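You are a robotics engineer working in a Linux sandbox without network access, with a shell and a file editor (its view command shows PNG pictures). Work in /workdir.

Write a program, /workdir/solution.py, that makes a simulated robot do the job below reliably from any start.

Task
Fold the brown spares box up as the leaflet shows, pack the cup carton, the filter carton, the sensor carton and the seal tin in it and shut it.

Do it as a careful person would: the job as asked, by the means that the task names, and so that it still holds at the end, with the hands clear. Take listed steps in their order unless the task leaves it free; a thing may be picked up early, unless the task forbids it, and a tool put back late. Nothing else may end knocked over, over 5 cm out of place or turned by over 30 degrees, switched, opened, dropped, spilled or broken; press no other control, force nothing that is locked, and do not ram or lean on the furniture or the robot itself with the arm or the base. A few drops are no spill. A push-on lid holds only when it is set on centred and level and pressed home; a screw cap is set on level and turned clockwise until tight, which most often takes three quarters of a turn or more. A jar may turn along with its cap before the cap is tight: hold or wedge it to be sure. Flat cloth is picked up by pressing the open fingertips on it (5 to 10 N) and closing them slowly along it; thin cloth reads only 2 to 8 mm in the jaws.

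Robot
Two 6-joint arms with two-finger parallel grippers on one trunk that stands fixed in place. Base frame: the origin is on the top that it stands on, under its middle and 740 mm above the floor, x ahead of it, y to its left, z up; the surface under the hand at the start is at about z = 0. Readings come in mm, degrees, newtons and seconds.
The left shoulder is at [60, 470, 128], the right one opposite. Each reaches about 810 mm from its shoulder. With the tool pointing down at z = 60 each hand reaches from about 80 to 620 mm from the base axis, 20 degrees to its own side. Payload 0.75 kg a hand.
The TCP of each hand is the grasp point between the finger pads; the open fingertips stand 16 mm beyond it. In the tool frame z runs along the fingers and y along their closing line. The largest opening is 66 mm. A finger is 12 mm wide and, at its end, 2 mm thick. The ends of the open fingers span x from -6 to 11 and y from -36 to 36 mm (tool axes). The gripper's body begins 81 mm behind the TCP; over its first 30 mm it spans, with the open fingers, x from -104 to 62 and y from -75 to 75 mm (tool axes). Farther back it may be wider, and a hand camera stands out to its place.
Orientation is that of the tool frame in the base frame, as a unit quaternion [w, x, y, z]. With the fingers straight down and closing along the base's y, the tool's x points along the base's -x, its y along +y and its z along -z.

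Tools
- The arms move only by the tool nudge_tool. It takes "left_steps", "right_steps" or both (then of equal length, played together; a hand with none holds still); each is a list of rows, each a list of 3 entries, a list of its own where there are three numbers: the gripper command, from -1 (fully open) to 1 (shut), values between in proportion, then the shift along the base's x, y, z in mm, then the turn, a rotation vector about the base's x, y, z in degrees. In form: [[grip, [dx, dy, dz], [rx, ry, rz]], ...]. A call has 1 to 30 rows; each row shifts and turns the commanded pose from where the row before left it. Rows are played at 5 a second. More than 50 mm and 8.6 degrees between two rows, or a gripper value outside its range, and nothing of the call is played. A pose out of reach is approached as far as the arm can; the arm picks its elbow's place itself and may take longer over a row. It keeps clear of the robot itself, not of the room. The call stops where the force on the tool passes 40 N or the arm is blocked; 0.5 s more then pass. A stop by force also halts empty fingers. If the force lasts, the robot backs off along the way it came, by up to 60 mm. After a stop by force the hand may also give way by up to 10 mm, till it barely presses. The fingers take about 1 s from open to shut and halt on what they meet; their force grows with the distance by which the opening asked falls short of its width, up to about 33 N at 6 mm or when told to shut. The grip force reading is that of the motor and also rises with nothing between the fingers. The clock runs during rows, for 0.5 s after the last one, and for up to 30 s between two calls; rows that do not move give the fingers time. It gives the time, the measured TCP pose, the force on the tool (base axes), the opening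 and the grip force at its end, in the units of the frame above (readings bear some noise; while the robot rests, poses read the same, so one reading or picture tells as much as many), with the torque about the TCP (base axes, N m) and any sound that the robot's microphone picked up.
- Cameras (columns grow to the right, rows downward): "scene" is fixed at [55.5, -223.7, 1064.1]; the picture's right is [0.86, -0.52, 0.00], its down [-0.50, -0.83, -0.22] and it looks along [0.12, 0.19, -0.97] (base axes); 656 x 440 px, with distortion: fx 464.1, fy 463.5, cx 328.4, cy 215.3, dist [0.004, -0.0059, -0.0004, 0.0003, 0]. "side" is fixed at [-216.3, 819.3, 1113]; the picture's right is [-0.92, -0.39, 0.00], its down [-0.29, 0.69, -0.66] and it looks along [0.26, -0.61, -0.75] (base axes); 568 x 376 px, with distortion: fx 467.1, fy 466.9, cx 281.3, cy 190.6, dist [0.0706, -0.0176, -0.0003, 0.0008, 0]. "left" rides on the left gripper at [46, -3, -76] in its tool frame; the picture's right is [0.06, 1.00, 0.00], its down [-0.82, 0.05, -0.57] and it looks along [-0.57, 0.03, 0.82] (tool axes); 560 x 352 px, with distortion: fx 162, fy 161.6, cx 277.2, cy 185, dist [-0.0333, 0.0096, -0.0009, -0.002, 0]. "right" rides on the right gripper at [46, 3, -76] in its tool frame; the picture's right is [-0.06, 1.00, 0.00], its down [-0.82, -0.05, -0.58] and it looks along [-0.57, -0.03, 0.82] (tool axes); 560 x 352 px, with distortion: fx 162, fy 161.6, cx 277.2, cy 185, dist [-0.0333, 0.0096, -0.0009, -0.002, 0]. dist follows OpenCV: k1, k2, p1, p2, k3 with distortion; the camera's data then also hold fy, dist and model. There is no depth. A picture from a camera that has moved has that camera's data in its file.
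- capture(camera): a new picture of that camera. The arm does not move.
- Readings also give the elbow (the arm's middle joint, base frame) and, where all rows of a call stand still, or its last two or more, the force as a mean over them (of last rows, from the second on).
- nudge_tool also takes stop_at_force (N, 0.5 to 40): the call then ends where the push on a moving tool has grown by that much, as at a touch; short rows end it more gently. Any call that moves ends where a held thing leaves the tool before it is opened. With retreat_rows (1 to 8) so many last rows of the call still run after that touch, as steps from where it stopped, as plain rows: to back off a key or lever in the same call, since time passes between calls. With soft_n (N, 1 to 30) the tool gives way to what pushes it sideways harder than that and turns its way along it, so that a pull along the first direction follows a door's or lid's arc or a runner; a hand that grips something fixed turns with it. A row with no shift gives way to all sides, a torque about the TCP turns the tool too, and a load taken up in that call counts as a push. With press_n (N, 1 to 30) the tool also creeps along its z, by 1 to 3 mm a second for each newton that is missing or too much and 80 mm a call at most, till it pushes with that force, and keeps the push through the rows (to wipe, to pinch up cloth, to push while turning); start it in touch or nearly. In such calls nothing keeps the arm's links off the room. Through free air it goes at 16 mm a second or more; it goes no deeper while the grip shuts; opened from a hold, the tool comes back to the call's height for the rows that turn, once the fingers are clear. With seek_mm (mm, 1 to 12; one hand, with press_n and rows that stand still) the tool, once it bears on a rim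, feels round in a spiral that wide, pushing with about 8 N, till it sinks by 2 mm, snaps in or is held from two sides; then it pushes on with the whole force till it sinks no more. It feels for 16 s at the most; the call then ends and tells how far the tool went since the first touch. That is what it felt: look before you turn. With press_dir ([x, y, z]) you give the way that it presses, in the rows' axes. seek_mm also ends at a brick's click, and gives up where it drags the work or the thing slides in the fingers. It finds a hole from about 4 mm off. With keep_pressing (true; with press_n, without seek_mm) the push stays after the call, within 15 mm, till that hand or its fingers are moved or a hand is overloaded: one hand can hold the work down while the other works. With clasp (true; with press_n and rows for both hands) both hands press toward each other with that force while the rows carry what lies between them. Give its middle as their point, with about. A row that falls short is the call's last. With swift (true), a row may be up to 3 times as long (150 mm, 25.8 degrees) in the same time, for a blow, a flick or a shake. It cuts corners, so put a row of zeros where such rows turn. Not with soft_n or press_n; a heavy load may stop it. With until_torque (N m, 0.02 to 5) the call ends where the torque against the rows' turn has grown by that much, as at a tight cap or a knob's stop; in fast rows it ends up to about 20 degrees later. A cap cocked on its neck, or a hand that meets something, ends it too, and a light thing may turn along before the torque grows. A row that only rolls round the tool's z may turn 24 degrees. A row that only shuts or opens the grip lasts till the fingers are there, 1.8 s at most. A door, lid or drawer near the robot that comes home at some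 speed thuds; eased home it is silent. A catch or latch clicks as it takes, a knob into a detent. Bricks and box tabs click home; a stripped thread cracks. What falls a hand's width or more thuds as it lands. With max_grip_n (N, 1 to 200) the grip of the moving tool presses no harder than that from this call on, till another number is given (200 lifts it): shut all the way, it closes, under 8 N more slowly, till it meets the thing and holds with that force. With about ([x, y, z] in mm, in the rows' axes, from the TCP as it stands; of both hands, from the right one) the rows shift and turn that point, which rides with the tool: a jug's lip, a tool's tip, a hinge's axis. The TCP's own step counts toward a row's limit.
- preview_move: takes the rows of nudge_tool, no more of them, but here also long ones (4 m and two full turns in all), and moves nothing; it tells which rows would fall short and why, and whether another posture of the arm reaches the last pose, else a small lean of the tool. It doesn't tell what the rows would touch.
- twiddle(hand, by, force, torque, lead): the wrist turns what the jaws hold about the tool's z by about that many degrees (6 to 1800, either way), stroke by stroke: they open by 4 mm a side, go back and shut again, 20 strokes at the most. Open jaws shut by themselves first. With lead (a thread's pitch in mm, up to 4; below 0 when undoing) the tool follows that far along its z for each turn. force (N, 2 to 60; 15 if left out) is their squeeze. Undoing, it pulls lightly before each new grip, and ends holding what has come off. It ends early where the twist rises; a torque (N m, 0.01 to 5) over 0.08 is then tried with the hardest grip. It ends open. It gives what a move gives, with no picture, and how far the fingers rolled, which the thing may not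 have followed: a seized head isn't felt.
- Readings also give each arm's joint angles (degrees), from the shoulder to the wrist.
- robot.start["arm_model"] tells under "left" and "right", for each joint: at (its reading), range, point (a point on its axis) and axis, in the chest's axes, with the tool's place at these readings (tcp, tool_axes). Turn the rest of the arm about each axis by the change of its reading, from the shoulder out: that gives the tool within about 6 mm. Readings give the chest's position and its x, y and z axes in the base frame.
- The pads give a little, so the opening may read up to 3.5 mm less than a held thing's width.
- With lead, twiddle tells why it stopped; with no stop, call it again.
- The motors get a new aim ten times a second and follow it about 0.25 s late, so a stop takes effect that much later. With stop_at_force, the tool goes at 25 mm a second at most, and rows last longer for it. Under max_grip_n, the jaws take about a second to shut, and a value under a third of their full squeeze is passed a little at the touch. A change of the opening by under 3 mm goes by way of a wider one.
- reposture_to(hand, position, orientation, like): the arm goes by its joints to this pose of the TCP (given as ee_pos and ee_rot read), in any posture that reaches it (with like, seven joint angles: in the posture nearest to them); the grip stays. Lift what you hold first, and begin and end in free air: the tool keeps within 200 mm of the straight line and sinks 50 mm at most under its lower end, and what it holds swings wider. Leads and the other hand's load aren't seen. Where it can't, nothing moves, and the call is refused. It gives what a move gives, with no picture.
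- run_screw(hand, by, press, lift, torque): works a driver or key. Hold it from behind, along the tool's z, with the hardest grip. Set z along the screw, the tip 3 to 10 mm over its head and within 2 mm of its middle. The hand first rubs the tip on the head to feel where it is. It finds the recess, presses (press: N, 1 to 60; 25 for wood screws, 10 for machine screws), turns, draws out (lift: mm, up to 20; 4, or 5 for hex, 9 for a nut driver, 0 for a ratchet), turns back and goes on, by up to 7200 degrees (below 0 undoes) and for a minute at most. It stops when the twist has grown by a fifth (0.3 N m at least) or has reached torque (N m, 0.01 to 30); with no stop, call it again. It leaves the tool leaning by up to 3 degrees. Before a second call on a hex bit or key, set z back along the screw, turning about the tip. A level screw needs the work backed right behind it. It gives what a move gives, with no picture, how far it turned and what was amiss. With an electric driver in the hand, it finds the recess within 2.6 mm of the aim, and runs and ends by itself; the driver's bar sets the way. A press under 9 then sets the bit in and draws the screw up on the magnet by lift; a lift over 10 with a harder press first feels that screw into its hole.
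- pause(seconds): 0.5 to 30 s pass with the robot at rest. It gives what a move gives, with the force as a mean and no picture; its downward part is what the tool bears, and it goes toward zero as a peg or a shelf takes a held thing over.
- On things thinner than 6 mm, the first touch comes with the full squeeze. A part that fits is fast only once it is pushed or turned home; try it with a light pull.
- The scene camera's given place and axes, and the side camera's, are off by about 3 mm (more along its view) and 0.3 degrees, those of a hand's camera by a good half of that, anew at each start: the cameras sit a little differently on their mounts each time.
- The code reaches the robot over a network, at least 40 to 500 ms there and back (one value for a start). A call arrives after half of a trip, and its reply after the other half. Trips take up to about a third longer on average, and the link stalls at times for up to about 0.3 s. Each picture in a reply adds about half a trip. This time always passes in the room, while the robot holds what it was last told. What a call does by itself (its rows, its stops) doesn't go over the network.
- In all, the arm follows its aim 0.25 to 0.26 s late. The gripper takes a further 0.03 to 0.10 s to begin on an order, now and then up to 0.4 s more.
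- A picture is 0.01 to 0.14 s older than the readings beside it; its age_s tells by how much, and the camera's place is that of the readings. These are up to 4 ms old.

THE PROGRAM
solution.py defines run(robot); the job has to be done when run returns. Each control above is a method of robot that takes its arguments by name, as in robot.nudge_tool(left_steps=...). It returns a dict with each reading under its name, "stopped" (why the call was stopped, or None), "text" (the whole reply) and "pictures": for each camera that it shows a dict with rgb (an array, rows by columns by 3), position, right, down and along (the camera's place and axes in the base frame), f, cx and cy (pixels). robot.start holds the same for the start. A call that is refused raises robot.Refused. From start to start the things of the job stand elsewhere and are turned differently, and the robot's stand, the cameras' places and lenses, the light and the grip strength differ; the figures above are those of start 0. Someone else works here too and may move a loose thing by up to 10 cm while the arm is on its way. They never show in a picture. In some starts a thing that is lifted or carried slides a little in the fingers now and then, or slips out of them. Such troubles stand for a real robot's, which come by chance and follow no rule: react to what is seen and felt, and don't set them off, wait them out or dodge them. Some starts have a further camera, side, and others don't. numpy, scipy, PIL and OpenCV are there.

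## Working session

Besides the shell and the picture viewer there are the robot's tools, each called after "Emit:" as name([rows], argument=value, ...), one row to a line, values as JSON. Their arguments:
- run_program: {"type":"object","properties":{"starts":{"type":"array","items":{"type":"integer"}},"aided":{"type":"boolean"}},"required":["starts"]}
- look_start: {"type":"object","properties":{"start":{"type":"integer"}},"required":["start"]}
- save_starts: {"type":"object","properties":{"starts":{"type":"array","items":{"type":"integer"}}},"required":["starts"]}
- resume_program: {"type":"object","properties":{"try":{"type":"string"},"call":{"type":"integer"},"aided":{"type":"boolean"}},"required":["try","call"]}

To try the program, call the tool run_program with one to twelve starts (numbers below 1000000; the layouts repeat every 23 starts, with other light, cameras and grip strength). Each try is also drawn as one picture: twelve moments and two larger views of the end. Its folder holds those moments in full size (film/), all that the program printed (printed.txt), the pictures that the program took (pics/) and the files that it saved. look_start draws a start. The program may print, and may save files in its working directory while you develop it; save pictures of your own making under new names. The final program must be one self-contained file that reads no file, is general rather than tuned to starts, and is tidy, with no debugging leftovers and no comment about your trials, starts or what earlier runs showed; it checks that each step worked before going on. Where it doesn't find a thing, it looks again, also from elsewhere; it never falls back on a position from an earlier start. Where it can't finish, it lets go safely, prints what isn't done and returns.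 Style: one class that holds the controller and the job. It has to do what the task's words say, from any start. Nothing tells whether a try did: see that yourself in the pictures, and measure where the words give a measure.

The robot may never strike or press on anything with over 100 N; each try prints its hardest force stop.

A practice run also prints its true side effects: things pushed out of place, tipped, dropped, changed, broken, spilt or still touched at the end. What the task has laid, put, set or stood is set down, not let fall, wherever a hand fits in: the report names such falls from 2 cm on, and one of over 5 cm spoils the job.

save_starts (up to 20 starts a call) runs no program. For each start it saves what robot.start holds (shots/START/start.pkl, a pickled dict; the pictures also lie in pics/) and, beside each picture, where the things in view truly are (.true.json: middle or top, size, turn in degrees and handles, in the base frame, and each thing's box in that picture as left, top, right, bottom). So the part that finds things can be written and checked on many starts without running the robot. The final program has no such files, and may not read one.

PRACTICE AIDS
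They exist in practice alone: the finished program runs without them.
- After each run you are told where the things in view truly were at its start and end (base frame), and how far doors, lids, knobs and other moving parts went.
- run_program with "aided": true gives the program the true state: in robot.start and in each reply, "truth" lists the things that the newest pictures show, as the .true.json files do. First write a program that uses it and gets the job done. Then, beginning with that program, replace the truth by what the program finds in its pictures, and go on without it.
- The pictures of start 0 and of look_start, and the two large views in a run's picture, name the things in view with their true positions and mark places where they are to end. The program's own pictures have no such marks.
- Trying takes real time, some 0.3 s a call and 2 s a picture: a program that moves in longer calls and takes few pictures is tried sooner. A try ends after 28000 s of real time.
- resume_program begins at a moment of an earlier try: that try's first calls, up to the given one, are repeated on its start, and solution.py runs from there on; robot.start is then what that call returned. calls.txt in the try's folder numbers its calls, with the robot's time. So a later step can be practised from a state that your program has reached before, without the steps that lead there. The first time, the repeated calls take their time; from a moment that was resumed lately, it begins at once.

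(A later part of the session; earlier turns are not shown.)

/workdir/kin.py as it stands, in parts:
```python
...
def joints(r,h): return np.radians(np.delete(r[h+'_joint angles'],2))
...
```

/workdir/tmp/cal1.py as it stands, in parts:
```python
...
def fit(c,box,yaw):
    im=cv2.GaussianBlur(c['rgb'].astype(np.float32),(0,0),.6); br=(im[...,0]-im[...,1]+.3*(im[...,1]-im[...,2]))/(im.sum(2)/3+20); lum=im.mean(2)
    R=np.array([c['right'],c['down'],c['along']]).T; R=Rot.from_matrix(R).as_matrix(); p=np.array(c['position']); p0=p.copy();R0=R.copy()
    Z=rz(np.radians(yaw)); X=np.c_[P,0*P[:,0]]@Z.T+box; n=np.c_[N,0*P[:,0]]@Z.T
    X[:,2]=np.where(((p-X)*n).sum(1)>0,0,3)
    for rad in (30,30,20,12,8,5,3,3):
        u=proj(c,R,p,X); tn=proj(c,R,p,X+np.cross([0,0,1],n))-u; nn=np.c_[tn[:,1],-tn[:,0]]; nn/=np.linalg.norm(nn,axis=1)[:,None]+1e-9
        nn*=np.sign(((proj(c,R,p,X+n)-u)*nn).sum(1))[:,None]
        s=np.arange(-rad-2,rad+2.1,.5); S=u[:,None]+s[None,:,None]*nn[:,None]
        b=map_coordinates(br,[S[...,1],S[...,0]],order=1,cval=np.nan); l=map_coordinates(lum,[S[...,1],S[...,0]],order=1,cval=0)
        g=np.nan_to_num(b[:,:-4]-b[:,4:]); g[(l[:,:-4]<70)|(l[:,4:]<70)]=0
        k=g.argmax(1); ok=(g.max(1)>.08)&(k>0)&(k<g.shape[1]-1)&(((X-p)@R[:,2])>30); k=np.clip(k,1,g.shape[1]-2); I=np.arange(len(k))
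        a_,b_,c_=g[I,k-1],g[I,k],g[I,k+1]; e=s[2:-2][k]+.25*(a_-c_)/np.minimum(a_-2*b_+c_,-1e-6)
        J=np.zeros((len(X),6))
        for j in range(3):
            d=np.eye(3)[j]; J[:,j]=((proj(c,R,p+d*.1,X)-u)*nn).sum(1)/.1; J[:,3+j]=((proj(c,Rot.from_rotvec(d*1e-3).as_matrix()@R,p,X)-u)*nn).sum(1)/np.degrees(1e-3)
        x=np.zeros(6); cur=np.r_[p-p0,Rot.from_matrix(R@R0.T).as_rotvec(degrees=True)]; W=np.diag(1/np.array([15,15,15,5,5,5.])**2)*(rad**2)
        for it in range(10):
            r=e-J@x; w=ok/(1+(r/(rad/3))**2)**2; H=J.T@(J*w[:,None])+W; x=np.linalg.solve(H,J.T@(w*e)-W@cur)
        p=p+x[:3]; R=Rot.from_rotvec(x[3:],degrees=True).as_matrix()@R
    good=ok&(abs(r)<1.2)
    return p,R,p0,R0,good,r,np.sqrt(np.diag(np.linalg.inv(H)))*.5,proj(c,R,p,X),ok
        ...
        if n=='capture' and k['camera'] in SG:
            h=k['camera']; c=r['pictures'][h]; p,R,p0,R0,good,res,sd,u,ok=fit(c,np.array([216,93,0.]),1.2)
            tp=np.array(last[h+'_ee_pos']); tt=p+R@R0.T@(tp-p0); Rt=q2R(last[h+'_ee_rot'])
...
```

```bash
cd /workdir; mkdir -p src
cat > src/a_head.py <<'EOF'
"""Folds the brown spares box as its leaflet shows, packs the four spares in it and shuts it.

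Everything is worked out in a frame in which the lid of the flat blank points to the left arm;
where it points to the right arm, readings, pictures and commands are mirrored.
Box frame: origin under the middle of the floor, x across the box, y toward the lid, z up.
"""
import cv2
import numpy as np
from scipy.ndimage import map_coordinates
from scipy.spatial.transform import Rotation

HANDS = ("left", "right")
SIGN = {"left": -1, "right": 1}
MIRROR = np.diag([1.0, -1.0, 1.0])
FLANGE = np.array([[0.0, 0.0, 1.0], [0.0, 1.0, 0.0], [-1.0, 0.0, 0.0]])
LIMITS = np.radians([[-175, 175], [-104, 70], [2, 178], [-175, 175], [-105, 126], [-175, 175]])
OPENING = 66.0
TIP = 16.0
CARD = 3.0

# name: (parent, first end of the crease, second end, the rest of the outline), all on the flat blank.
# Going from the first end to the second, the panel lies to the left, so a positive turn lifts it.
PANELS = {
    "floor": (None, (-96.5, -71.5), (96.5, -71.5), [(96.5, 71.5), (-96.5, 71.5)]),
    "front": ("floor", (97.0, -71.5), (-97.0, -71.5), [(-97.0, -120.0), (97.0, -120.0)]),
    "rim": ("front", (93.5, -120.0), (-93.5, -120.0), [(-93.2, -126.7), (93.2, -126.7)]),
    "inner": ("rim", (93.2, -126.7), (-93.2, -126.7), [(-90.5, -172.0), (90.5, -172.0)]),
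    "back": ("floor", (-96.0, 71.5), (96.0, 71.5), [(96.0, 119.5), (-96.0, 119.5)]),
    "lid": ("back", (-92.0, 119.5), (92.0, 119.5), [(92.0, 252.8), (-92.0, 252.8)]),
    "flap": ("lid", (-87.0, 252.8), (87.0, 252.8), [(75.0, 292.5), (-75.0, 292.5)]),
    "side+": ("floor", (96.5, 68.5), (96.5, -68.5), [(144.7, -68.5), (144.7, 68.5)]),
    "front ear+": ("side+", (142.3, -68.5), (100.0, -68.5), [(100.0, -128.3), (132.5, -128.3), (142.3, -107.0)]),
    "back ear+": ("side+", (100.0, 68.5), (142.3, 68.5), [(142.3, 103.0), (133.5, 123.5), (100.0, 123.5)]),
    "wing+": ("lid", (92.0, 244.5), (92.0, 125.5),
              [(101.0, 128.5), (112.0, 139.0), (123.0, 153.0), (132.5, 168.0), (132.5, 229.5)]),
}
PANELS.update({
    name[:-1] + "-": (parent.replace("+", "-"), (-b[0], b[1]), (-a[0], a[1]), [(-x, y) for x, y in rest[::-1]])
    for name, (parent, a, b, rest) in PANELS.items() if name.endswith("+")})
CREASES = [name for name in PANELS if name != "floor"]

# Layout of the estimated state. An arm: joint offsets, shift and turn of its foot, sag of three
# joints, shift and turn of its camera. A fixed camera: shift and turn. The box: x, y, yaw. (mm, degrees)
SPREAD = {
    "left": [1.0, 1.0, 1.0, 3.0, 2.0, 2.0, 3.0, 3.0, 1.5, 0.4, 0.4, 0.2, 0.3, 0.4, 0.2, 1.5, 1.5, 1.5, 0.2, 0.2, 0.2],
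    "scene": [3.0, 3.0, 5.0, 0.35, 0.35, 0.35],
    "box": [100.0, 100.0, 30.0],
}
SPREAD.update(right=SPREAD["left"], side=SPREAD["scene"], **{name: [0.3] for name in CREASES})
SLOT = {}
for _name, _spread in SPREAD.items():
    _first = sum(len(v) for v in SLOT.values())
    SLOT[_name] = np.arange(_first, _first + len(_spread))


def turn(vector):
    """Rotation matrix of a rotation vector in degrees."""
    return cv2.Rodrigues(np.radians(np.asarray(vector, float)))[0]


def turn_of(matrix):
    """Rotation vector in degrees of a rotation matrix."""
    return Rotation.from_matrix(matrix).as_rotvec(degrees=True)


def about(axis, angle):
    """Rotation matrix about the x, y or z axis (0, 1, 2) by an angle in radians."""
    c, s = np.cos(angle), np.sin(angle)
    if axis == 0:
        return np.array([[1, 0, 0], [0, c, -s], [0, s, c]])
    if axis == 1:
        return np.array([[c, 0, s], [0, 1, 0], [-s, 0, c]])
    return np.array([[c, -s, 0], [s, c, 0], [0, 0, 1]])


def unit(vector):
    vector = np.asarray(vector, float)
    return vector / (np.linalg.norm(vector, axis=-1, keepdims=True) + 1e-12)


def aim(along, closing):
    """Tool orientation with the fingers along one direction and their closing line nearest another."""
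    z = unit(along)
    y = unit(closing - np.dot(closing, z) * z)
    return np.array([np.cross(y, z), y, z]).T


class Trouble(Exception):
    """A step that cannot be carried out."""


class BoxJob:
    """The controller of both arms, the estimate of where everything is, and the job itself."""

    def __init__(self, robot):
        self.robot = robot
        self.mirrored = False
        spread = np.concatenate([SPREAD[name] for name in SLOT])
        self.state = np.zeros(len(spread))
        self.cover = np.diag(spread ** 2)
        self.joints, self.width, self.force = {}, {}, {}
        self.order, self.goal = {}, {}
        self.grip = {hand: OPENING for hand in HANDS}
        self.way = {hand: np.zeros(6) for hand in HANDS}
        self.drag = {hand: np.ones((2, 6)) for hand in HANDS}
        self.heard = []
        self.edges = self.edge_points()
        self.read(robot.start)
EOF
cat > src/b_arm.py <<'EOF'

    # ------------------------------------------------------------------ kinematics

    @staticmethod
    def chain(hand, q):
        """Nominal pose of the TCP, with a point on each joint's axis and the axes."""
        s = SIGN[hand]
        shoulder = np.array([60.0, -470.0 * s, 128.0])
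        r1 = about(2, s * q[0])
        r2 = r1 @ about(1, q[1])
        r3 = r2 @ about(1, q[2] - np.pi / 2)
        r4 = r3 @ about(0, s * q[3])
        r5 = r4 @ about(1, q[4])
        elbow = shoulder + r2 @ [60.0, 0.0, 300.0]
        wrist = elbow + 300.0 * r3[:, 0]
        points = np.array([shoulder, shoulder, elbow, wrist, wrist, wrist])
        axes = np.array([s * r1[:, 2], r1[:, 1], r1[:, 1], s * r3[:, 0], r4[:, 1], s * r5[:, 0]])
        return wrist + 200.0 * r5[:, 0], r5 @ about(0, s * q[5]) @ FLANGE, points, axes

    @staticmethod
    def inverse(hand, position, rotation, near):
        """Nominal joint angles for a pose of the TCP, with the wrist as near as may be to the given angles."""
        s = SIGN[hand]
        wrist = position - 200.0 * rotation[:, 2] - [60.0, -470.0 * s, 128.0]
        upper, crank = np.hypot(60.0, 300.0), np.arctan2(60.0, 300.0)
        bend = np.arccos(np.clip((wrist @ wrist - upper ** 2 - 300.0 ** 2) / (600.0 * upper), -1.0, 1.0))
        waist = np.arctan2(wrist[1], wrist[0])
        lift = (np.arctan2(np.hypot(wrist[0], wrist[1]), wrist[2]) - crank
                - np.arctan2(300.0 * np.sin(bend), upper + 300.0 * np.cos(bend)))
        m = (about(2, waist) @ about(1, lift + bend + crank - np.pi / 2)).T @ rotation @ FLANGE.T
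        options = [np.array([s * waist, lift, bend + crank, s * np.arctan2(k * m[1, 0], -k * m[2, 0]),
                             k * np.arccos(np.clip(m[0, 0], -1.0, 1.0)), s * np.arctan2(k * m[0, 1], k * m[0, 2])])
                   for k in (1, -1)]
        return min(options, key=lambda q: np.abs(q - near)[3:].sum())

    def moments(self, hand, q):
        """Lever of the arm's weight about each joint, as a share of what it is at full stretch."""
        position, rotation, points, axes = self.chain(hand, q)
        palm = position - 110.0 * rotation[:, 2]
        lever = np.cross(np.array([palm, (points[2] + points[3]) / 2, points[2]])[:, None] - points, [0, 0, -1.0])
        lever = (lever * axes).sum(2)
        return np.array([lever[:, 1].sum() / 1450.0, lever[:2, 2].sum() / 540.0, lever[0, 4] / 90.0])

    def offsets(self, hand, q, state):
        mine = state[SLOT[hand]]
        offset = mine[:6].copy()
        offset[[1, 2, 4]] += mine[12:15] * self.moments(hand, q)
        foot = np.array([60.0, -470.0 * SIGN[hand], 0.0])
        rotation = turn(mine[9:12])
        return np.radians(offset), foot + mine[6:9] - rotation @ foot, rotation

    def tool(self, hand, q=None, state=None):
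        """True pose of the TCP at these joint readings."""
        q = self.joints[hand] if q is None else q
        offset, shift, tilt = self.offsets(hand, q, self.state if state is None else state)
        position, rotation = self.chain(hand, q + offset)[:2]
        return shift + tilt @ position, tilt @ rotation

    def solve(self, hand, position, rotation, near):
        """Joint readings at which the TCP truly has this pose."""
        q = near
        for _ in range(2):
            offset, shift, tilt = self.offsets(hand, q, self.state)
            q = self.inverse(hand, tilt.T @ (position - shift), tilt.T @ rotation, q + offset) - offset
        return q

    @staticmethod
    def within_reach(q):
        return bool(np.all(q > LIMITS[:, 0] + 0.07) and np.all(q < LIMITS[:, 1] - 0.07) and q[2] > np.radians(24))

    # ------------------------------------------------------------------ talking to the robot

    def real(self, hand):
        """The robot's own name for a hand or a camera."""
        return HANDS[1 - HANDS.index(hand)] if self.mirrored and hand in HANDS else hand

    def read(self, reply):
        flip = MIRROR if self.mirrored else np.eye(3)
        for hand in HANDS:
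            name = self.real(hand)
            rotation = Rotation.from_quat(np.roll(reply[name + "_ee_rot"], -1)).as_matrix()
            near = np.radians(np.delete(reply[name + "_joint angles"], 2))
            self.joints[hand] = self.inverse(hand, flip @ reply[name + "_ee_pos"], flip @ rotation @ flip, near)
            self.width[hand] = reply[name + "_grip_width"]
            self.force[hand] = flip @ reply[name + "_contact_force"]
        self.heard += [line for line in reply["text"].split("\n") if "click" in line]

    def reposture(self, hand, q):
        """Goes to these joint readings by the joints; afterwards the commanded pose is known exactly."""
        flip = MIRROR if self.mirrored else np.eye(3)
        position, rotation = self.chain(hand, q)[:2]
        quaternion = np.roll(Rotation.from_matrix(flip @ rotation @ flip).as_quat(), 1)
        self.read(self.robot.reposture_to(hand=self.real(hand), position=(flip @ position).tolist(),
                                          orientation=quaternion.tolist(),
                                          like=np.insert(np.degrees(q), 2, 0.0).tolist()))
        self.order[hand] = q.copy()
        self.goal[hand] = self.joints[hand].copy()
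        self.way[hand] = np.zeros(6)

    def friction(self, hand, q, way):
        """By how much each joint's command has to lead it to keep it moving this way."""
        lead = np.radians([0.2, 0.35 + 1.05 * abs(self.moments(hand, q)[0]), 0.45, 0.25, 0.3, 0.25])
        return lead * way * np.where(way > 0, self.drag[hand][0], self.drag[hand][1])

    def yielding(self, hand, q, push):
        """By how much each joint's command has to lead it for the fingertips to push with this force."""
        position, rotation, points, axes = self.chain(hand, q)
        torque = np.cross(axes, position + TIP * rotation[:, 2] - points) @ push / 1000.0
        return torque / STIFFNESS

    def play(self, tracks, **options):
        """Plays rows of (joint readings wanted, opening, push) for one hand or both."""
        flip = MIRROR if self.mirrored else np.eye(3)
        count = max(len(track) for track in tracks.values())
        orders = {}
        for hand, track in tracks.items():
            orders[hand] = []
            for q, opening, push in track + track[-1:] * (count - len(track)):
                self.way[hand] = np.clip(self.way[hand] + np.degrees(q - self.goal[hand]) / 0.06, -1.0, 1.0)
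                self.goal[hand] = q
                orders[hand].append((q + self.friction(hand, q, self.way[hand]) + self.yielding(hand, q, push), opening))
        for first in range(0, count, 30):
            steps = {}
            for hand in tracks:
                rows = []
                before = self.chain(hand, self.order[hand])
                for order, opening in orders[hand][first:first + 30]:
                    after = self.chain(hand, order)
                    rows.append([float(np.clip(1.0 - 2.0 * opening / OPENING, -1.0, 1.0)),
                                 (flip @ (after[0] - before[0])).tolist(),
                                 turn_of(flip @ after[1] @ before[1].T @ flip).tolist()])
                    before, self.order[hand], self.grip[hand] = after, order, opening
                steps[self.real(hand) + "_steps"] = rows
            reply = self.robot.nudge_tool(**steps, **options)
            self.read(reply)
            if reply["stopped"] or "out of reach" in reply["text"]:
                self.log("STOP", reply["text"])
                raise Trouble("a move was cut short")

    # ------------------------------------------------------------------ moves

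    def box_pose(self, state=None):
        x, y, yaw = (self.state if state is None else state)[SLOT["box"]]
        return np.array([x, y, 0.0]), about(2, np.radians(yaw))

    def place(self, point, rotation, finger=0, opening=0.0):
        """Pose of the TCP that brings a fingertip (+1, -1; 0 for the middle) to a point of the box frame."""
        origin, yaw = self.box_pose()
        return origin + yaw @ (point - rotation @ [0.0, finger * opening / 2, TIP]), yaw @ rotation

    def fingertip(self, hand, finger=0):
        """Where a fingertip is, in the box frame."""
        origin, yaw = self.box_pose()
        position, rotation = self.tool(hand)
        return yaw.T @ (position + rotation @ [0.0, finger * self.width[hand] / 2, TIP] - origin)

    def track(self, hand, stops, step=12.0):
        """Rows through stops of (pose, opening, push in the base frame), in straight lines of the fingertips."""
        q, opening, push = self.goal[hand], self.grip[hand], self.pushing[hand]
        position, rotation = self.tool(hand, q)
        rows = []
        for (new_position, new_rotation), new_opening, new_push in stops:
            tip, new_tip = position + TIP * rotation[:, 2], new_position + TIP * new_rotation[:, 2]
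            swing = turn_of(new_rotation @ rotation.T)
            count = int(max(np.linalg.norm(new_tip - tip) / step, np.linalg.norm(swing) / min(6.5, step / 2),
                            abs(new_opening - opening) / 14.0, np.linalg.norm(new_push - push) / 2.5)) + 1
            for share in np.arange(1, count + 1) / count:
                now = turn(swing * share) @ rotation
                q = self.solve(hand, tip + (new_tip - tip) * share - TIP * now[:, 2], now, q)
                if not self.within_reach(q):
                    raise Trouble(f"the {self.real(hand)} hand cannot reach {np.degrees(q).round()}")
                rows.append((q, opening + (new_opening - opening) * share, push + (new_push - push) * share))
            position, rotation, opening, push = new_position, new_rotation, new_opening, new_push
        self.pushing[hand] = push
        return rows

    def swing(self, hand, q, opening=None):
        """Rows that take the joints straight to these readings."""
        start, opening = self.goal[hand], self.grip[hand] if opening is None else opening
        poses = [self.chain(hand, start + (q - start) * share) for share in np.linspace(0.0, 1.0, 13)]
        count = int(12 * max(max(np.linalg.norm(b[0] - a[0]) / 34.0, np.linalg.norm(turn_of(b[1] @ a[1].T)) / 7.0)
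                             for a, b in zip(poses, poses[1:]))) + 1
        self.pushing[hand] = np.zeros(3)
        return [(start + (q - start) * share, opening, np.zeros(3)) for share in np.arange(1, count + 1) / count]
EOF
sed -i 's/^TIP = 16.0/TIP = 16.0\nSTIFFNESS = np.array([150.0, 265.0, 227.0, 40.0, 40.0, 20.0])/; s/^        self.heard = \[\]/        self.pushing = {hand: np.zeros(3) for hand in HANDS}\n        self.heard = []/' src/a_head.py
cat > src/c_see.py <<'EOF'

    # ------------------------------------------------------------------ pictures

    def view_of(self, name, picture):
        """A picture with its camera's data, in the working frame."""
        rgb, cx, dist = picture["rgb"], picture["cx"], np.array(picture.get("dist", np.zeros(5)), float)
        position = np.array(picture["position"], float)
        rotation = Rotation.from_matrix(np.array([picture["right"], picture["down"], picture["along"]]).T).as_matrix()
        if self.mirrored:
            rgb, cx, dist = rgb[:, ::-1], rgb.shape[1] - 1 - cx, dist * [1, 1, 1, -1, 1]
            position, rotation = MIRROR @ position, MIRROR @ rotation @ np.diag([-1.0, 1.0, 1.0])
        smooth = cv2.GaussianBlur(np.ascontiguousarray(rgb, np.float32), (0, 0), 0.6)
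        light = smooth.mean(2)
        view = {"name": name, "rgb": smooth, "light": light, "dist": dist, "position": position, "rotation": rotation,
                "focus": np.array([picture["f"], picture.get("fy", picture["f"])]), "middle": np.array([cx, picture["cy"]]),
                "brown": (smooth[..., 0] - 0.7 * smooth[..., 1] - 0.3 * smooth[..., 2]) / (light + 20.0),
                "jolt": np.zeros(6), "joints": dict(self.joints), "width": dict(self.width)}
        if name in HANDS:
            tcp, axes = self.chain(name, self.joints[name])[:2]
            view.update(position=axes.T @ (position - tcp), rotation=axes.T @ rotation)
        return view

    def capture(self, name):
        return self.view_of(name, self.robot.capture(camera=self.real(name))["pictures"][self.real(name)])

    def camera(self, view, state=None):
        """True place and axes of the camera that took a picture."""
        state = self.state if state is None else state
        name = view["name"]
        error = state[SLOT[name]][-6:]
        position, rotation = view["position"] + error[:3], turn(error[3:]) @ view["rotation"]
        if name in HANDS:
            tcp, axes = self.tool(name, view["joints"][name], state)
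            position, rotation = tcp + axes @ position, axes @ rotation
        return position + view["jolt"][:3], turn(view["jolt"][3:]) @ rotation

    @staticmethod
    def project(view, camera, points):
        """Pixels of points; NaN for points far outside the field of view."""
        local = (points - camera[0]) @ camera[1]
        depth = np.where(local[..., 2] > 5.0, local[..., 2], np.nan)
        x, y = local[..., 0] / depth, local[..., 1] / depth
        k, r2 = view["dist"], x * x + y * y
        scale = 1.0 + k[0] * np.minimum(r2, 5.0) + k[1] * np.minimum(r2, 5.0) ** 2
        return np.stack([x * scale + 2 * k[2] * x * y + k[3] * (r2 + 2 * x * x),
                         y * scale + k[2] * (r2 + 2 * y * y) + 2 * k[3] * x * y], -1) * view["focus"] + view["middle"]

    @staticmethod
    def sample(image, pixels, outside=np.nan):
        pixels = np.nan_to_num(pixels, nan=-9.0)
        return map_coordinates(image, [pixels[..., 1], pixels[..., 0]], order=1, cval=outside)

    # ------------------------------------------------------------------ the model of the box

    @staticmethod
    def outline(name):
        _, a, b, rest = PANELS[name]
        return np.array([a, b] + rest)

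    def edge_points(self):
        """Points along every panel's outline: panel, place on the blank, outward direction."""
        panel, points, normals = [], [], []
        for index, name in enumerate(PANELS):
            corners = self.outline(name)
            for a, b in zip(corners, np.roll(corners, -1, 0)):
                length = np.linalg.norm(b - a)
                if length > 12.0:
                    along = (b - a) / length
                    for distance in np.linspace(3.0, length - 3.0, int(length / 4.5)):
                        panel.append(index)
                        points.append([*(a + along * distance), CARD / 2])
                        normals.append([along[1], -along[0], 0.0])
        return np.array(panel), np.array(points), np.array(normals)

    def frames(self, state=None, local=False):
        """For each panel the shift and rotation that take its points on the blank to where they are."""
        state = self.state if state is None else state
        frames = {"floor": (np.zeros(3), np.eye(3)) if local else self.box_pose(state)}
        for name in CREASES:
            parent, a, b, _ = PANELS[name]
            pivot = np.array([*a, CARD / 2])
            fold = turn(unit([b[0] - a[0], b[1] - a[1], 0.0]) * state[SLOT[name][0]])
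            shift, rotation = frames[parent]
            frames[name] = (shift + rotation @ (pivot - fold @ pivot), rotation @ fold)
        return frames

    def hits(self, frames, eye, targets):
        """Per panel and sight line, how far along the line from the eye to the target it is met (inf if not)."""
        reach = np.full((len(PANELS), len(targets)), np.inf)
        for index, name in enumerate(PANELS):
            shift, rotation = frames[name]
            start, lines = (eye - shift) @ rotation, (targets - eye) @ rotation
            corners = self.outline(name)
            sides = np.roll(corners, -1, 0) - corners
            normals = np.stack([sides[:, 1], -sides[:, 0]], 1)
            slopes = np.concatenate([lines[:, :2] @ normals.T, lines[:, 2:], -lines[:, 2:]], 1)
            gaps = np.concatenate([((corners - start[:2]) * normals).sum(1), [CARD - start[2], start[2]]])
            cuts = gaps / np.where(np.abs(slopes) < 1e-9, 1e-9, slopes)
            enter = np.where(slopes <= -1e-9, cuts, 0.0).max(1)
            leave = np.where(slopes > -1e-9, cuts, np.inf).min(1)
            reach[index] = np.where(enter < leave, enter, np.inf)
        return reach

    def seen_edges(self, view, state):
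        """The model's edge points that a camera sees, with their pixels, outward directions and what lies behind."""
        camera, frames = self.camera(view, state), self.frames(state)
        panel, points, normals = self.edges
        shifts = np.array([frames[name][0] for name in PANELS])[panel]
        rotations = np.array([frames[name][1] for name in PANELS])[panel]
        points = shifts + np.einsum("nij,nj->ni", rotations, points)
        normals, faces = np.einsum("nij,nj->ni", rotations, normals), rotations[:, :, 2]
        along = np.cross(faces, normals)
        across = unit(np.cross(along, points - camera[0]))
        across *= np.sign((across * normals).sum(1))[:, None]
        points = points + faces * (CARD / 2 * np.sign((across * faces).sum(1)))[:, None]
        pixels = self.project(view, camera, points)
        height, width = view["light"].shape
        keep = np.all((pixels > 2) & (pixels < [width - 3, height - 3]), 1)
        panel, points, along, across, pixels = panel[keep], points[keep], along[keep], across[keep], pixels[keep]
        grain = np.linalg.norm(points - camera[0], axis=1)[:, None] / view["focus"][0]
        behind = self.hits(frames, camera[0], points + across * np.maximum(2.0 * grain, 1.5)).min(0)
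        tangent = unit(self.project(view, camera, points + along) - pixels)
        outward = np.stack([tangent[:, 1], -tangent[:, 0]], 1)
        outward *= np.sign(((self.project(view, camera, points + across) - pixels) * outward).sum(1))[:, None]
        return {"panel": panel, "points": points, "pixels": pixels, "outward": outward, "behind": behind,
                "camera": camera, "frames": frames}

    def edge_offsets(self, view, edges, radius):
        """How far out along its normal the card truly ends at each edge point, and whether that was seen."""
        steps = np.arange(-radius - 1.5, radius + 1.6, 0.5)
        lines = edges["pixels"][:, None] + steps[None, :, None] * edges["outward"][:, None]
        brown, light = self.sample(view["brown"], lines), self.sample(view["light"], lines, 0.0)
        drop = np.nan_to_num(brown[:, :-6] - brown[:, 6:])
        drop[np.minimum(light[:, :-6], light[:, 6:]) < 62.0] = 0.0
        best = drop.argmax(1)
        found = (drop.max(1) > 0.08) & (best > 0) & (best < drop.shape[1] - 1) & np.isinf(edges["behind"])
        best, rows = np.clip(best, 1, drop.shape[1] - 2), np.arange(len(best))
        a, b, c = drop[rows, best - 1], drop[rows, best], drop[rows, best + 1]
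        return steps[3:-3][best] + 0.25 * (a - c) / np.minimum(a - 2 * b + c, -1e-6), found

    def edge_slopes(self, view, edges, state):
        """Change of each edge point's pixel along its normal with the state, and with a jolt of the camera."""
        camera, points, frames = edges["camera"], edges["points"], edges["frames"]
        slope = np.stack([((self.project(view, camera, points + 0.1 * axis) - edges["pixels"]) * edges["outward"]).sum(1)
                          for axis in np.eye(3)], 1) / 0.1
        by_camera = -np.concatenate([slope, np.radians(np.cross(points - camera[0], slope))], 1)
        by_state = np.zeros((len(points), len(state)))
        for index in SLOT[view["name"]]:
            moved = self.camera(view, state + 0.01 * (np.arange(len(state)) == index))
            by_state[:, index] = by_camera @ np.concatenate([moved[0] - camera[0], turn_of(moved[1] @ camera[1].T)]) / 0.01
        by_state[:, SLOT["box"][:2]] = slope[:, :2]
        by_state[:, SLOT["box"][2]] = np.radians(np.cross(points - frames["floor"][0], slope))[:, 2]
        for index, name in enumerate(PANELS):
            mine = edges["panel"] == index
            while name != "floor":
                parent, a, b, _ = PANELS[name]
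                shift, rotation = frames[name]
                lever = np.cross(points[mine] - shift - rotation @ [*a, CARD / 2], slope[mine])
                by_state[mine, SLOT[name][0]] = np.radians(lever @ rotation @ unit([b[0] - a[0], b[1] - a[1], 0.0]))
                name = parent
        return by_state, by_camera

    def fit(self, views, radii=(8, 5, 3, 2)):
        """Fits the state to the card's edges in these pictures. Gives the share of its edges that matched."""
        size = len(self.state)
        total = size + 6 * len(views)
        prior = np.zeros((total, total))
        prior[:size, :size] = np.linalg.inv(self.cover)
        jolts = [[0.7] * 3 + [0.15] * 3 if view["name"] in HANDS else [0.5] * 3 + [0.02] * 3 for view in views]
        prior[size:, size:] = np.diag(1.0 / np.ravel(jolts) ** 2)
        change = np.zeros(total)
        for radius in radii:
            slopes, offsets, expected = [], [], 0
            state = self.state + change[:size]
            for index, view in enumerate(views):
                view["jolt"] = change[size + 6 * index:size + 6 * index + 6]
                edges = self.seen_edges(view, state)
                offset, found = self.edge_offsets(view, edges, radius)
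                by_state, by_camera = self.edge_slopes(view, edges, state)
                slope = np.zeros((len(offset), total))
                slope[:, :size], slope[:, size + 6 * index:size + 6 * index + 6] = by_state, by_camera
                slopes.append(slope[found])
                offsets.append(offset[found])
                view["matched"] = (edges, offset, found)
            slope, offset = np.nan_to_num(np.concatenate(slopes)), np.concatenate(offsets)
            step, noise = np.zeros(total), max(1.0, radius / 2.5)
            for scale in (3.0, 2.0, 1.5, 1.0, 1.0, 1.0):
                weight = 1.0 / (1.0 + ((offset - slope @ step) / (scale * noise)) ** 2) ** 2 / (1.3 * noise) ** 2
                information = prior + slope.T @ (slope * weight[:, None])
                step = np.linalg.solve(information, slope.T @ (weight * offset) - prior @ change)
            change += step
        self.state = self.state + change[:size]
        self.cover = np.linalg.inv(information)[:size, :size]
        return int((np.abs(offset - slope @ step) < 1.0).sum())

    def loosen(self, **spreads):
        """Allows for things having moved."""
        for name, spread in spreads.items():
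            slot = SLOT[name]
            self.cover[slot, slot] += np.square(spread)
EOF
cat > dev.py <<'EOF'
import pickle, numpy as np, time, sys, glob, os, cv2
from PIL import Image
np.set_printoptions(precision=1,suppress=True,linewidth=200)
def source(parts=None):
    return ''.join(open(f).read() for f in sorted(glob.glob('/workdir/src/*.py')))
G={}
exec(compile(source(),'/workdir/tmp/all.py','exec'),G); globals().update({k:v for k,v in G.items() if not k.startswith('__')})
TN={'front':'front wall','rim':'wall top','inner':'inner wall','back':'back wall','lid':'lid','flap':'lid flap'}
for s,n in (('+','right'),('-','left')): TN.update({'side'+s:n+' side','front ear'+s:n+' front ear','back ear'+s:n+' back ear','wing'+s:n+' lid wing'})
class Rec:
    def __init__(s,robot):
        s.robot=robot; s.start=robot.start; s.Refused=robot.Refused; s.f=open('log.pkl','wb'); s.n=0; s.last=robot.start; s.job=None
        pickle.dump(('start',{},robot.start,None),s.f)
    def __getattr__(s,n):
        def f(**k):
            r=getattr(s.robot,n)(**k); s.n+=1; s.last=r
            if 'time_s' in r: s.time=r['time_s']
            pickle.dump((n,k,r,s.job.snap() if s.job else None),s.f); s.f.flush(); return r
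        return f
def readlog(d):
    out=[]
    with open(d+'/log.pkl','rb') as f:
        while True:
            try: out.append(pickle.load(f))
            except EOFError: return out
def truth_of(r,mirrored=False):
    T={t['name']:t for t in r.get('truth',[])}; out={}
    for k,n in TN.items():
        if mirrored: k=k.translate(str.maketrans('+-','-+'))
        if 'brown spares box '+n in T: out[k]=T['brown spares box '+n]['now']
    if 'brown spares box' in T:
        b=T['brown spares box']; out['box']=[b['centre'][0],b['centre'][1],b['yaw'],b['tilt'],b['centre'][2]]
        if mirrored: out['box'][1]*=-1; out['box'][2]=(360-b['yaw'])%360-180
    return out
class Dev(BoxJob):
    def __init__(s,robot,record=True):
        s.out=open('out.txt','a') if record else sys.stdout
        super().__init__(Rec(robot) if record else robot)
        if record: s.robot.job=s
    def log(s,*a): print(f'[{getattr(s.robot,"n",0)}]',*a,file=s.out,flush=True)
    def snap(s): return {k:v for k,v in s.__dict__.items() if k not in ('robot','out','edges')}
    def save(s,tag):
        pickle.dump((s.robot.n,s.snap()),open(f'ck_{tag}.pkl','wb')); s.log('CHECKPOINT',tag,'call',s.robot.n,'t',s.robot.time)
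    def load(s,run,tag):
        n,d=pickle.load(open(f'/workdir/runs/{run}/ck_{tag}.pkl','rb')); s.__dict__.update(d); s.robot.n=n
    def truth(s): return truth_of(s.robot.last,s.mirrored)
    def tell(s,*a):
        t=s.truth(); s.log(*a,'| T',{k:v for k,v in t.items() if k=='box' or abs(v)>.9})
    def adopt(s):
        for k,v in s.truth().items():
            if k!='box': s.state[SLOT[k]]=v
    def draw(s,view,state=None):
        im=view['rgb'].clip(0,255).astype(np.uint8).copy()
        if 'matched' in view and state is None:
            e,o,f=view['matched']
            for p,oo,ff,b in zip(e['pixels'],o,f,e['behind']):
                if ff or np.isinf(b): im[int(round(p[1])),int(round(p[0]))]=(0,0,255) if ff and abs(oo)<1 else (255,0,0)
        else:
            e=s.seen_edges(view,s.state if state is None else state)
            for p,b in zip(e['pixels'],e['behind']):
                if b>.99: im[int(round(p[1])),int(round(p[0]))]=(0,0,255)
        return im
def grid(ims,cols,path,scale=1):
    h=max(i.shape[0] for i in ims); w=max(i.shape[1] for i in ims)
    o=np.zeros(((len(ims)+cols-1)//cols*h,cols*w,3),np.uint8)
    for k,i in enumerate(ims): o[k//cols*h:k//cols*h+i.shape[0],k%cols*w:k%cols*w+i.shape[1]]=i
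    if scale!=1: o=cv2.resize(o,None,fx=scale,fy=scale,interpolation=cv2.INTER_CUBIC if scale>1 else cv2.INTER_AREA)
    Image.fromarray(o).save(path)
class Fake:
    def __init__(s,start): s.start=start; s.last=start; s.n=0
def shot(n): return pickle.load(open(f'/workdir/shots/{n}/start.pkl','rb'))
def lastrun(k=1): return sorted(glob.glob('/workdir/runs/*'))[-k]
EOF
cat > tmp/t1.py <<'EOF'
import os; os.environ['OMP_NUM_THREADS']='1'; os.environ['OPENBLAS_NUM_THREADS']='1'
import sys; sys.path.insert(0,'/workdir')
from dev import *
np.set_printoptions(precision=2)
for d in ['10','33']:
    L=readlog('runs/005_start'+d); j=Dev(Fake(L[0][2]),False); j.state[SLOT['box']]=[216,93,1]
    j.fit([j.view_of(c,L[-2+i][2]['pictures'][c]) for i,c in enumerate(['scene','side'])],(8,8,5,3,2)); print('box',j.state[SLOT['box']])
    k=0
    for n,kw,r,_ in L:
        if n=='nudge_tool': j.read(r)
        if n=='capture' and kw['camera'] in HANDS:
            h=kw['camera']; v=j.view_of(h,r['pictures'][h]); before=j.fingertip(h); t=time.time()
            m=j.fit([v],(30,20,12,8,5,3,2) if k%20<3 else (8,5,3,2)); k+=1
            if k%20 in (1,2,3,4,5,6,7,10,15,19): print(h,m,j.fingertip(h)-before,v['jolt'],round(time.time()-t,2))
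    for h in HANDS: print(j.state[SLOT[h]])
    print('box',j.state[SLOT['box']])
    pickle.dump((j.state,j.cover),open(f'tmp/cal{d}.pkl','wb'))
EOF
python3 tmp/t1.py
```

```text
box [221.4   88.94   1.11]
left 95 [ 4.44 -5.6  -3.33] [-0.03 -0.08 -0.02  0.01 -0.02  0.01] 0.09
left 204 [ 0.25 -2.54  0.54] [ 0.1  -0.2  -0.12 -0.02 -0.04  0.02] 0.1
left 200 [ 0.   -0.19  0.18] [ 0.13 -0.09  0.11 -0.02 -0.03  0.03] 0.1
left 165 [-0.02  0.16 -0.05] [-0.    0.06 -0.1  -0.03 -0.02  0.03] 0.05
left 272 [ 0.1  -0.18 -0.27] [ 0.09 -0.12 -0.11 -0.04 -0.02  0.02] 0.05
left 228 [ 0.01 -0.01  0.21] [ 0.09  0.04  0.2   0.01  0.02 -0.04] 0.05
left 197 [-0.12  0.07 -0.29] [-0.01  0.09 -0.06 -0.03 -0.02  0.06] 0.05
left 166 [ 0.   -0.07  0.04] [ 0.12 -0.12  0.05  0.   -0.02 -0.01] 0.04
left 177 [ 0.09 -0.06  0.08] [ 0.47  0.02  0.15 -0.01 -0.02 -0.02] 0.05
left 134 [-0.02  0.    0.  ] [-0.04 -0.08 -0.05 -0.06  0.04 -0.07] 0.04
right 215 [13.83 -4.69  7.3 ] [ 0.15 -0.1  -0.03  0.03  0.02  0.04] 0.11
right 162 [-3.97  0.7  -0.69] [-0.13 -0.13  0.05  0.02  0.    0.03] 0.08
right 220 [-0.32  0.58  0.11] [-0.28  0.01  0.11  0.02  0.01 -0.01] 0.11
right 210 [ 0.67  0.03 -0.17] [ 0.43 -0.11  0.08  0.    0.05 -0.08] 0.05
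right 221 [ 0.05 -0.09 -0.06] [-0.08 -0.09  0.01  0.03  0.02 -0.05] 0.05
right 203 [ 0.09 -0.23  0.3 ] [-0.   -0.33  0.02  0.   -0.01  0.02] 0.05
right 191 [ 0.05  0.03 -0.1 ] [ 0.03  0.09 -0.13  0.01  0.02 -0.02] 0.05
right 267 [-0.06  0.1   0.02] [-0.23  0.09  0.03 -0.01 -0.02  0.04] 0.05
right 191 [-0.1  -0.02  0.05] [-0.37 -0.16  0.    0.02  0.03 -0.  ] 0.05
right 141 [ 0.03 -0.05 -0.23] [-0.05 -0.36 -0.11 -0.05  0.    0.  ] 0.04
[ 0.91  0.08  0.11 -2.79 -1.98  2.11 -1.13 -1.48  0.25  0.05  0.01 -0.04  0.1  -0.06 -0.05  0.54 -0.51  0.27 -0.04 -0.12 -0.01]
[-1.55  0.09 -0.4   4.51  0.49 -2.6   2.05 -1.88 -0.12  0.45  0.26 -0.06 -0.01  0.01  0.03  3.31 -0.02 -0.25 -0.1  -0.08 -0.02]
box [220.19  93.71   1.07]
box [220.35  93.76   1.19]
left 94 [ 2.44 -3.01 -4.26] [-0.04 -0.07 -0.02  0.01 -0.01  0.01] 0.09
left 191 [-1.41 -0.3   0.5 ] [ 0.18  0.02 -0.28 -0.02 -0.06  0.07] 0.1
left 193 [ 0.26 -0.02  0.03] [ 0.13  0.05 -0.24  0.01 -0.05  0.01] 0.09
left 167 [ 0.9  -0.2  -0.31] [ 0.1  -0.11 -0.02 -0.01 -0.01  0.05] 0.05
left 267 [ 0.17 -0.11  0.17] [ 0.09 -0.03  0.05 -0.02 -0.01 -0.02] 0.05
left 226 [-0.06  0.2   0.26] [ 0.01  0.26  0.01  0.03  0.02 -0.03] 0.05
left 197 [-0.01 -0.02  0.05] [ 0.05 -0.09  0.01 -0.04 -0.02  0.04] 0.05
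left 159 [0.04 0.02 0.07] [ 0.1   0.04  0.01  0.02 -0.04 -0.  ] 0.04
left 192 [ 0.05 -0.05  0.06] [ 0.3   0.    0.08 -0.01 -0.04 -0.01] 0.05
left 131 [-0.08  0.    0.11] [-0.21 -0.03  0.08 -0.06  0.04 -0.06] 0.04
right 208 [11.67 -3.21  5.32] [ 0.14 -0.1  -0.05  0.04  0.02  0.04] 0.1
right 159 [-0.4   0.61 -0.17] [ 0.1  -0.02  0.04  0.04 -0.01  0.03] 0.09
right 211 [-0.06  0.42 -0.03] [-0.05  0.12  0.    0.02 -0.   -0.01] 0.11
right 202 [ 0.68 -1.07  0.35] [ 0.06 -0.38  0.03 -0.03  0.06 -0.07] 0.05
right 202 [-0.13 -0.05  0.05] [-0.19  0.12 -0.04  0.03  0.02 -0.07] 0.05
right 193 [ 0.03 -0.25  0.19] [-0.19 -0.29 -0.1  -0.04 -0.01  0.08] 0.05
right 184 [ 0.12 -0.02 -0.07] [ 0.11 -0.32  0.22  0.01  0.03  0.  ] 0.05
right 257 [-0.03  0.12  0.11] [-0.2   0.18  0.16 -0.   -0.02  0.06] 0.05
right 188 [-0.04 -0.02  0.03] [-0.11 -0.09  0.12  0.05 -0.02 -0.02] 0.05
right 141 [ 0.08 -0.05 -0.18] [ 0.07 -0.52  0.06 -0.02 -0.01 -0.03] 0.04
[ 0.9   0.09  0.13 -2.72 -1.99  1.94 -1.94  0.44 -0.6   0.05 -0.1  -0.04  0.09 -0.1  -0.07 -1.97 -0.14  1.69 -0.03 -0.02 -0.02]
[-1.53  0.3  -0.53  4.49  0.52 -2.68  2.22 -2.39 -0.51  0.45  0.23 -0.06 -0.03 -0.04  0.01  0.37  1.43  0.67 -0.13 -0.09 -0.05]
box [219.91  95.46   1.11]
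```

```bash
cd /workdir; cat > solution.py <<'EOF'
import os; os.environ['OMP_NUM_THREADS']='1'; os.environ['OPENBLAS_NUM_THREADS']='1'
import sys; sys.path.insert(0,'/workdir')
from dev import *
Z=np.zeros(3)
def run(robot):
    j=Dev(robot); j.state,j.cover=pickle.load(open('/workdir/tmp/cal10.pkl','rb'))
    np.set_printoptions(precision=2)
    def go(h,*stops,step=12):
        j.play({h:j.track(h,stops,step)})
    def rep(h,tag,f=0):
        j.tell(tag,h,'tip',j.fingertip(h,f).round(1),'F',j.force[h],'Tq',j.robot.last[h+'_torque'],'lag',np.degrees(j.order[h]-j.joints[h]),'err',np.degrees(j.goal[h]-j.joints[h]))
    n0=np.array([0,0,1,0,1,0.])
    RR=aim([0,.75,-1],np.array([-1.,0,0])); RL=aim([0.14,-.36,-1],np.array([1.,0,0]))
    j.reposture('right',j.solve('right',*j.place(np.array([20,-60,150.]),RR),n0)); rep('right','rp')
    j.reposture('left',j.solve('left',*j.place(np.array([-100,100,150.]),RL),n0)); rep('left','rp')
    go('right',(j.place(np.array([20,-50,20.]),RR),0,Z),step=20); rep('right','above')
    go('right',(j.place(np.array([20,-50,3.]),RR),0,Z),step=5); rep('right','touch')
    for f in (2,4,6,8):
        go('right',(j.place(np.array([20,-50,3.]),RR),0,np.array([0,0,-f]))); rep('right',f'push{f}')
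    for f in (2,4,0,-2,-4,0):
        go('right',(j.place(np.array([20,-50,3.]),RR),0,np.array([f,0,-8]))); rep('right',f'lat{f}')
    j.save('held')
    def at(p,push=Z): return (j.place(np.array(p,float),RL,-1,66),66,np.array(push,float))
    go('left',at([-153,0,25]),step=20); rep('left','above',-1)
    j.capture('left'); j.capture('right'); j.capture('side')
    go('left',at([-151,0,0]),step=5); rep('left','down',-1)
    go('left',at([-151,0,0],[0,0,-2]),step=5); rep('left','press',-1)
    j.capture('left')
    for f in (0,2,4):
        go('left',at([-144.7,0,0],[f,0,-1]),step=3); rep('left',f'in{f}',-1)
    j.capture('left')
    for a in (5,10,20,30,45,60,75,90,105,120):
        t=np.radians(a); d=np.array([-np.cos(t),0,np.sin(t)])
        go('left',at(np.array([-96.5,0,0])+48.2*d,-4*d if a<50 else [4,0,-2]),step=3)
        if a in (10,30,60,90,120): j.capture('left')
        rep('left',f'arc{a}',-1)
    go('left',at([-80,0,70]),step=5); j.capture('left'); rep('left','off',-1)
    j.robot.pause(seconds=5);j.capture('left'); rep('left','wait',-1)
EOF
```

```text
(no output)
```

Emit:
run_program(starts=[10], aided=true)

```text
start 10: the program crashed; ended at 5 s after 3 calls; force stops 1, the hardest at 40 N; side effects: none; picture: runs/007_start10/film.png
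truly, at the start (base frame, mm): brown spares box middle [216.0, 93.0, 2.0], turned 1.0 degrees; cup carton middle [227.0, -287.0, 15.0], turned 140.0 degrees; brown spares box inside top [215.0, 95.0, 3.0], turned 1.0 degrees; filter carton middle [164.0, -227.0, 14.0], turned 131.0 degrees; sensor carton middle [286.0, -226.0, 14.0], turned 133.0 degrees; seal tin middle [224.0, -164.0, 14.0], turned 136.0 degrees; leaflet middle [492.0, 107.0, 133.0], turned -85.0 degrees; brown spares box right front ear middle [338.0, -2.0, 2.0], turned to -0.0 degrees (shut 90.0, open 0.0); brown spares box right side middle [336.0, 96.0, 2.0], turned to 0.0 degrees (shut 90.0, open 0.0); brown spares box front wall middle [218.0, -3.0, 2.0], turned to -0.0 degrees (shut 90.0, open 0.0); brown spares box wall top middle [218.0, -30.0, 2.0], turned to -0.0 degrees (shut 90.0, open 0.0); brown spares box inner wall middle [219.0, -57.0, 2.0], turned to 0.0 degrees (shut 90.0, open 0.0); brown spares box right back ear middle [334.0, 191.0, 2.0], turned to 0.0 degrees (shut 90.0, open 0.0); brown spares box back wall middle [213.0, 189.0, 2.0], turned to -0.0 degrees (shut 90.0, open 0.0); brown spares box left front ear middle [97.0, -7.0, 2.0], turned to -0.0 degrees (shut 90.0, open 0.0); brown spares box right lid wing middle [322.0, 285.0, 2.0], turned to 0.0 degrees (shut 90.0, open 0.0)
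truly, at the end (base frame, mm): brown spares box middle [216.0, 93.0, 2.0], turned 1.0 degrees; cup carton middle [227.0, -287.0, 15.0], turned 140.0 degrees; brown spares box inside top [215.0, 95.0, 3.0], turned 1.0 degrees; filter carton middle [164.0, -227.0, 14.0], turned 131.0 degrees; sensor carton middle [286.0, -226.0, 14.0], turned 133.0 degrees; seal tin middle [224.0, -164.0, 14.0], turned 136.0 degrees; brown spares box right front ear middle [338.0, -2.0, 2.0], turned to -0.0 degrees (shut 90.0, open 0.0); brown spares box left back ear middle [93.0, 186.0, 2.0], turned to 0.0 degrees (shut 90.0, open 0.0); brown spares box left lid wing middle [101.0, 280.0, 2.0], turned to 0.0 degrees (shut 90.0, open 0.0); brown spares box back wall middle [213.0, 189.0, 2.0], turned to -0.0 degrees (shut 90.0, open 0.0); brown spares box inner wall middle [219.0, -57.0, 2.0], turned to 0.0 degrees (shut 90.0, open 0.0); brown spares box left side middle [95.0, 91.0, 2.0], turned to 0.0 degrees (shut 90.0, open 0.0); brown spares box wall top middle [218.0, -30.0, 2.0], turned to -0.0 degrees (shut 90.0, open 0.0); brown spares box lid middle [212.0, 279.0, 2.0], turned to 0.0 degrees (shut 90.0, open 0.0); brown spares box front wall middle [218.0, -3.0, 2.0], turned to -0.0 degrees (shut 90.0, open 0.0); brown spares box right side middle [336.0, 96.0, 2.0], turned to 0.0 degrees (shut 90.0, open 0.0)
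truly, parts that move: brown spares box right front ear turns from 90 (shut) to 0 (open) degrees: -0 at the start, -0 to -0 on the way, -0 at the end; brown spares box right side turns from 90 (shut) to 0 (open) degrees: 0 at the start, 0 to 0 on the way, 0 at the end; brown spares box front wall turns from 90 (shut) to 0 (open) degrees: -0 at the start, -0 to -0 on the way, -0 at the end; brown spares box wall top turns from 90 (shut) to 0 (open) degrees: -0 at the start, -0 to -0 on the way, -0 at the end; brown spares box inner wall turns from 90 (shut) to 0 (open) degrees: 0 at the start, 0 to 0 on the way, 0 at the end; brown spares box right back ear turns from 90 (shut) to 0 (open) degrees: 0 at the start, 0 to 0 on the way, 0 at the end; brown spares box back wall turns from 90 (shut) to 0 (open) degrees: -0 at the start, -0 to -0 on the way, -0 at the end; brown spares box left front ear turns from 90 (shut) to 0 (open) degrees: -0 at the start, -0 to -0 on the way, -0 at the end
Traceback (most recent call last):
  File "solution.py", line 16, in run
    go('right',(j.place(np.array([20,-50,20.]),RR),0,Z),step=20); rep('right','above')
    ~~^^^^^^^^^^^^^^^^^^^^^^^^^^^^^^^^^^^^^^^^^^^^^^^^^^^^^^^^^^
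  File "solution.py", line 9, in go
    j.play({h:j.track(h,stops,step)})
    ~~~~~~^^^^^^^^^^^^^^^^^^^^^^^^^^^
  File "/workdir/tmp/all.py", line 244, in play
  File "/workdir/dev.py", line 16, in f
    r=getattr(s.robot,n)(**k); s.n+=1; s.last=r
Refused: row 1 steps farther than a row can; nothing moved
```

```bash
cd /workdir; cat $(ls -d runs/* | tail -1)/out.txt | cut -c1-260
```

```text
[1] rp right tip [ 131.  -162.4  129.5] F [8.2 8.6 1. ] Tq [0.31, -0.14, -0.11] lag [16.91  2.39 -4.82  1.06 -4.37  7.07] err [0. 0. 0. 0. 0. 0.] | T {'box': [216.0, 93.0, 1.0, 0, 2.0]}
[2] rp left tip [-98.3 100.1 144.9] F [ 1.9 -9.2  4.5] Tq [0.31, -0.05, 0.01] lag [ 0.48 -1.43  0.45 -0.26 -0.64  0.22] err [0. 0. 0. 0. 0. 0.] | T {'box': [216.0, 93.0, 1.0, 0, 2.0]}
```

```bash
cd /workdir; python3 -c "
from dev import *
L=readlog(lastrun())
print(L[1][1]); print(L[1][2]['text']); print(L[1][2]['stopped']); print(L[0][2]['right_joint angles'])
"; ls $(ls -d runs/* | tail -1)/film
```

```text
{'hand': 'right', 'position': [233.56465297326963, 27.094921798636804, 155.07509134555772], 'orientation': [-0.22389349548004248, 0.6897632158975594, -0.6594718735675135, -0.1979779196015018], 'like': [66.17981580441833, 14.0609919005678, 0.0, 92.4158523225043, 18.232930748998243, 42.13434594804325, -36.535918675795145]}
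time_s: 2.1
left_ee_pos: [370.3, 50.0, 208.7]
left_ee_rot: [-0.001, -0.006, 1.0, 0.016]
left_contact_force: [10.0, -8.3, 7.0]
left_torque: [0.25, 0.19, 0.07]
left_grip_width: 66.0
left_grasp_force: 0.1
left_joint angles: [53.9, 41.4, 0.0, 30.1, -1.0, 110.0, 54.3]
left_elbow: [202.2, 274.5, 316.0]
right_ee_pos: [346.3, -71.8, 136.7]
right_ee_rot: [0.204, -0.647, 0.722, 0.138]
right_contact_force: [8.2, 8.6, 1.0]
right_torque: [0.31, -0.14, -0.11]
right_grip_width: 66.2
right_grasp_force: 0.0
right_joint angles: [49.2, 11.8, 0.0, 97.1, 17.1, 46.6, -43.7]
right_elbow: [135.6, -380.7, 407.1]
chest position: [-0.0, 0.1, 127.9]
chest axes: [[1.0, 0.0001, 0.0], [-0.0001, 1.0, 0.0], [0.0, 0.0, 1.0]]
stops so far: 1, the hardest at 40 N
stopped (right hand): the force on the tool passed its limit at 40 N (the readings are from after the stop) (hand on the other arm); the commanded pose is now the measured one
stopped (right hand): the force on the tool passed its limit at 40 N (the readings are from after the stop) (hand on the other arm); the commanded pose is now the measured one
[3.7, -3.0, 0.0, 84.3, -0.1, 99.3, 3.5]
00_0s.png
01_0s.png
02_0s.png
03_5s.png
04_5s.png
05_5s.png
06_5s.png
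07_5s.png
08_5s.png
09_5s.png
10_5s.png
11_5s.png
```

```bash
cd /workdir; python3 - <<'EOF'
s=open('solution.py').read()
a="    j.reposture('right',j.solve('right',*j.place(np.array([20,-60,150.]),RR),n0)); rep('right','rp')\n"
b="    j.reposture('left',j.solve('left',*j.place(np.array([-100,100,150.]),RL),n0)); rep('left','rp')\n"
s=s.replace(a+b,b.replace('-100,100,150','-100,150,150')+a)
open('solution.py','w').write(s)
EOF
```

```text
(no output)
```

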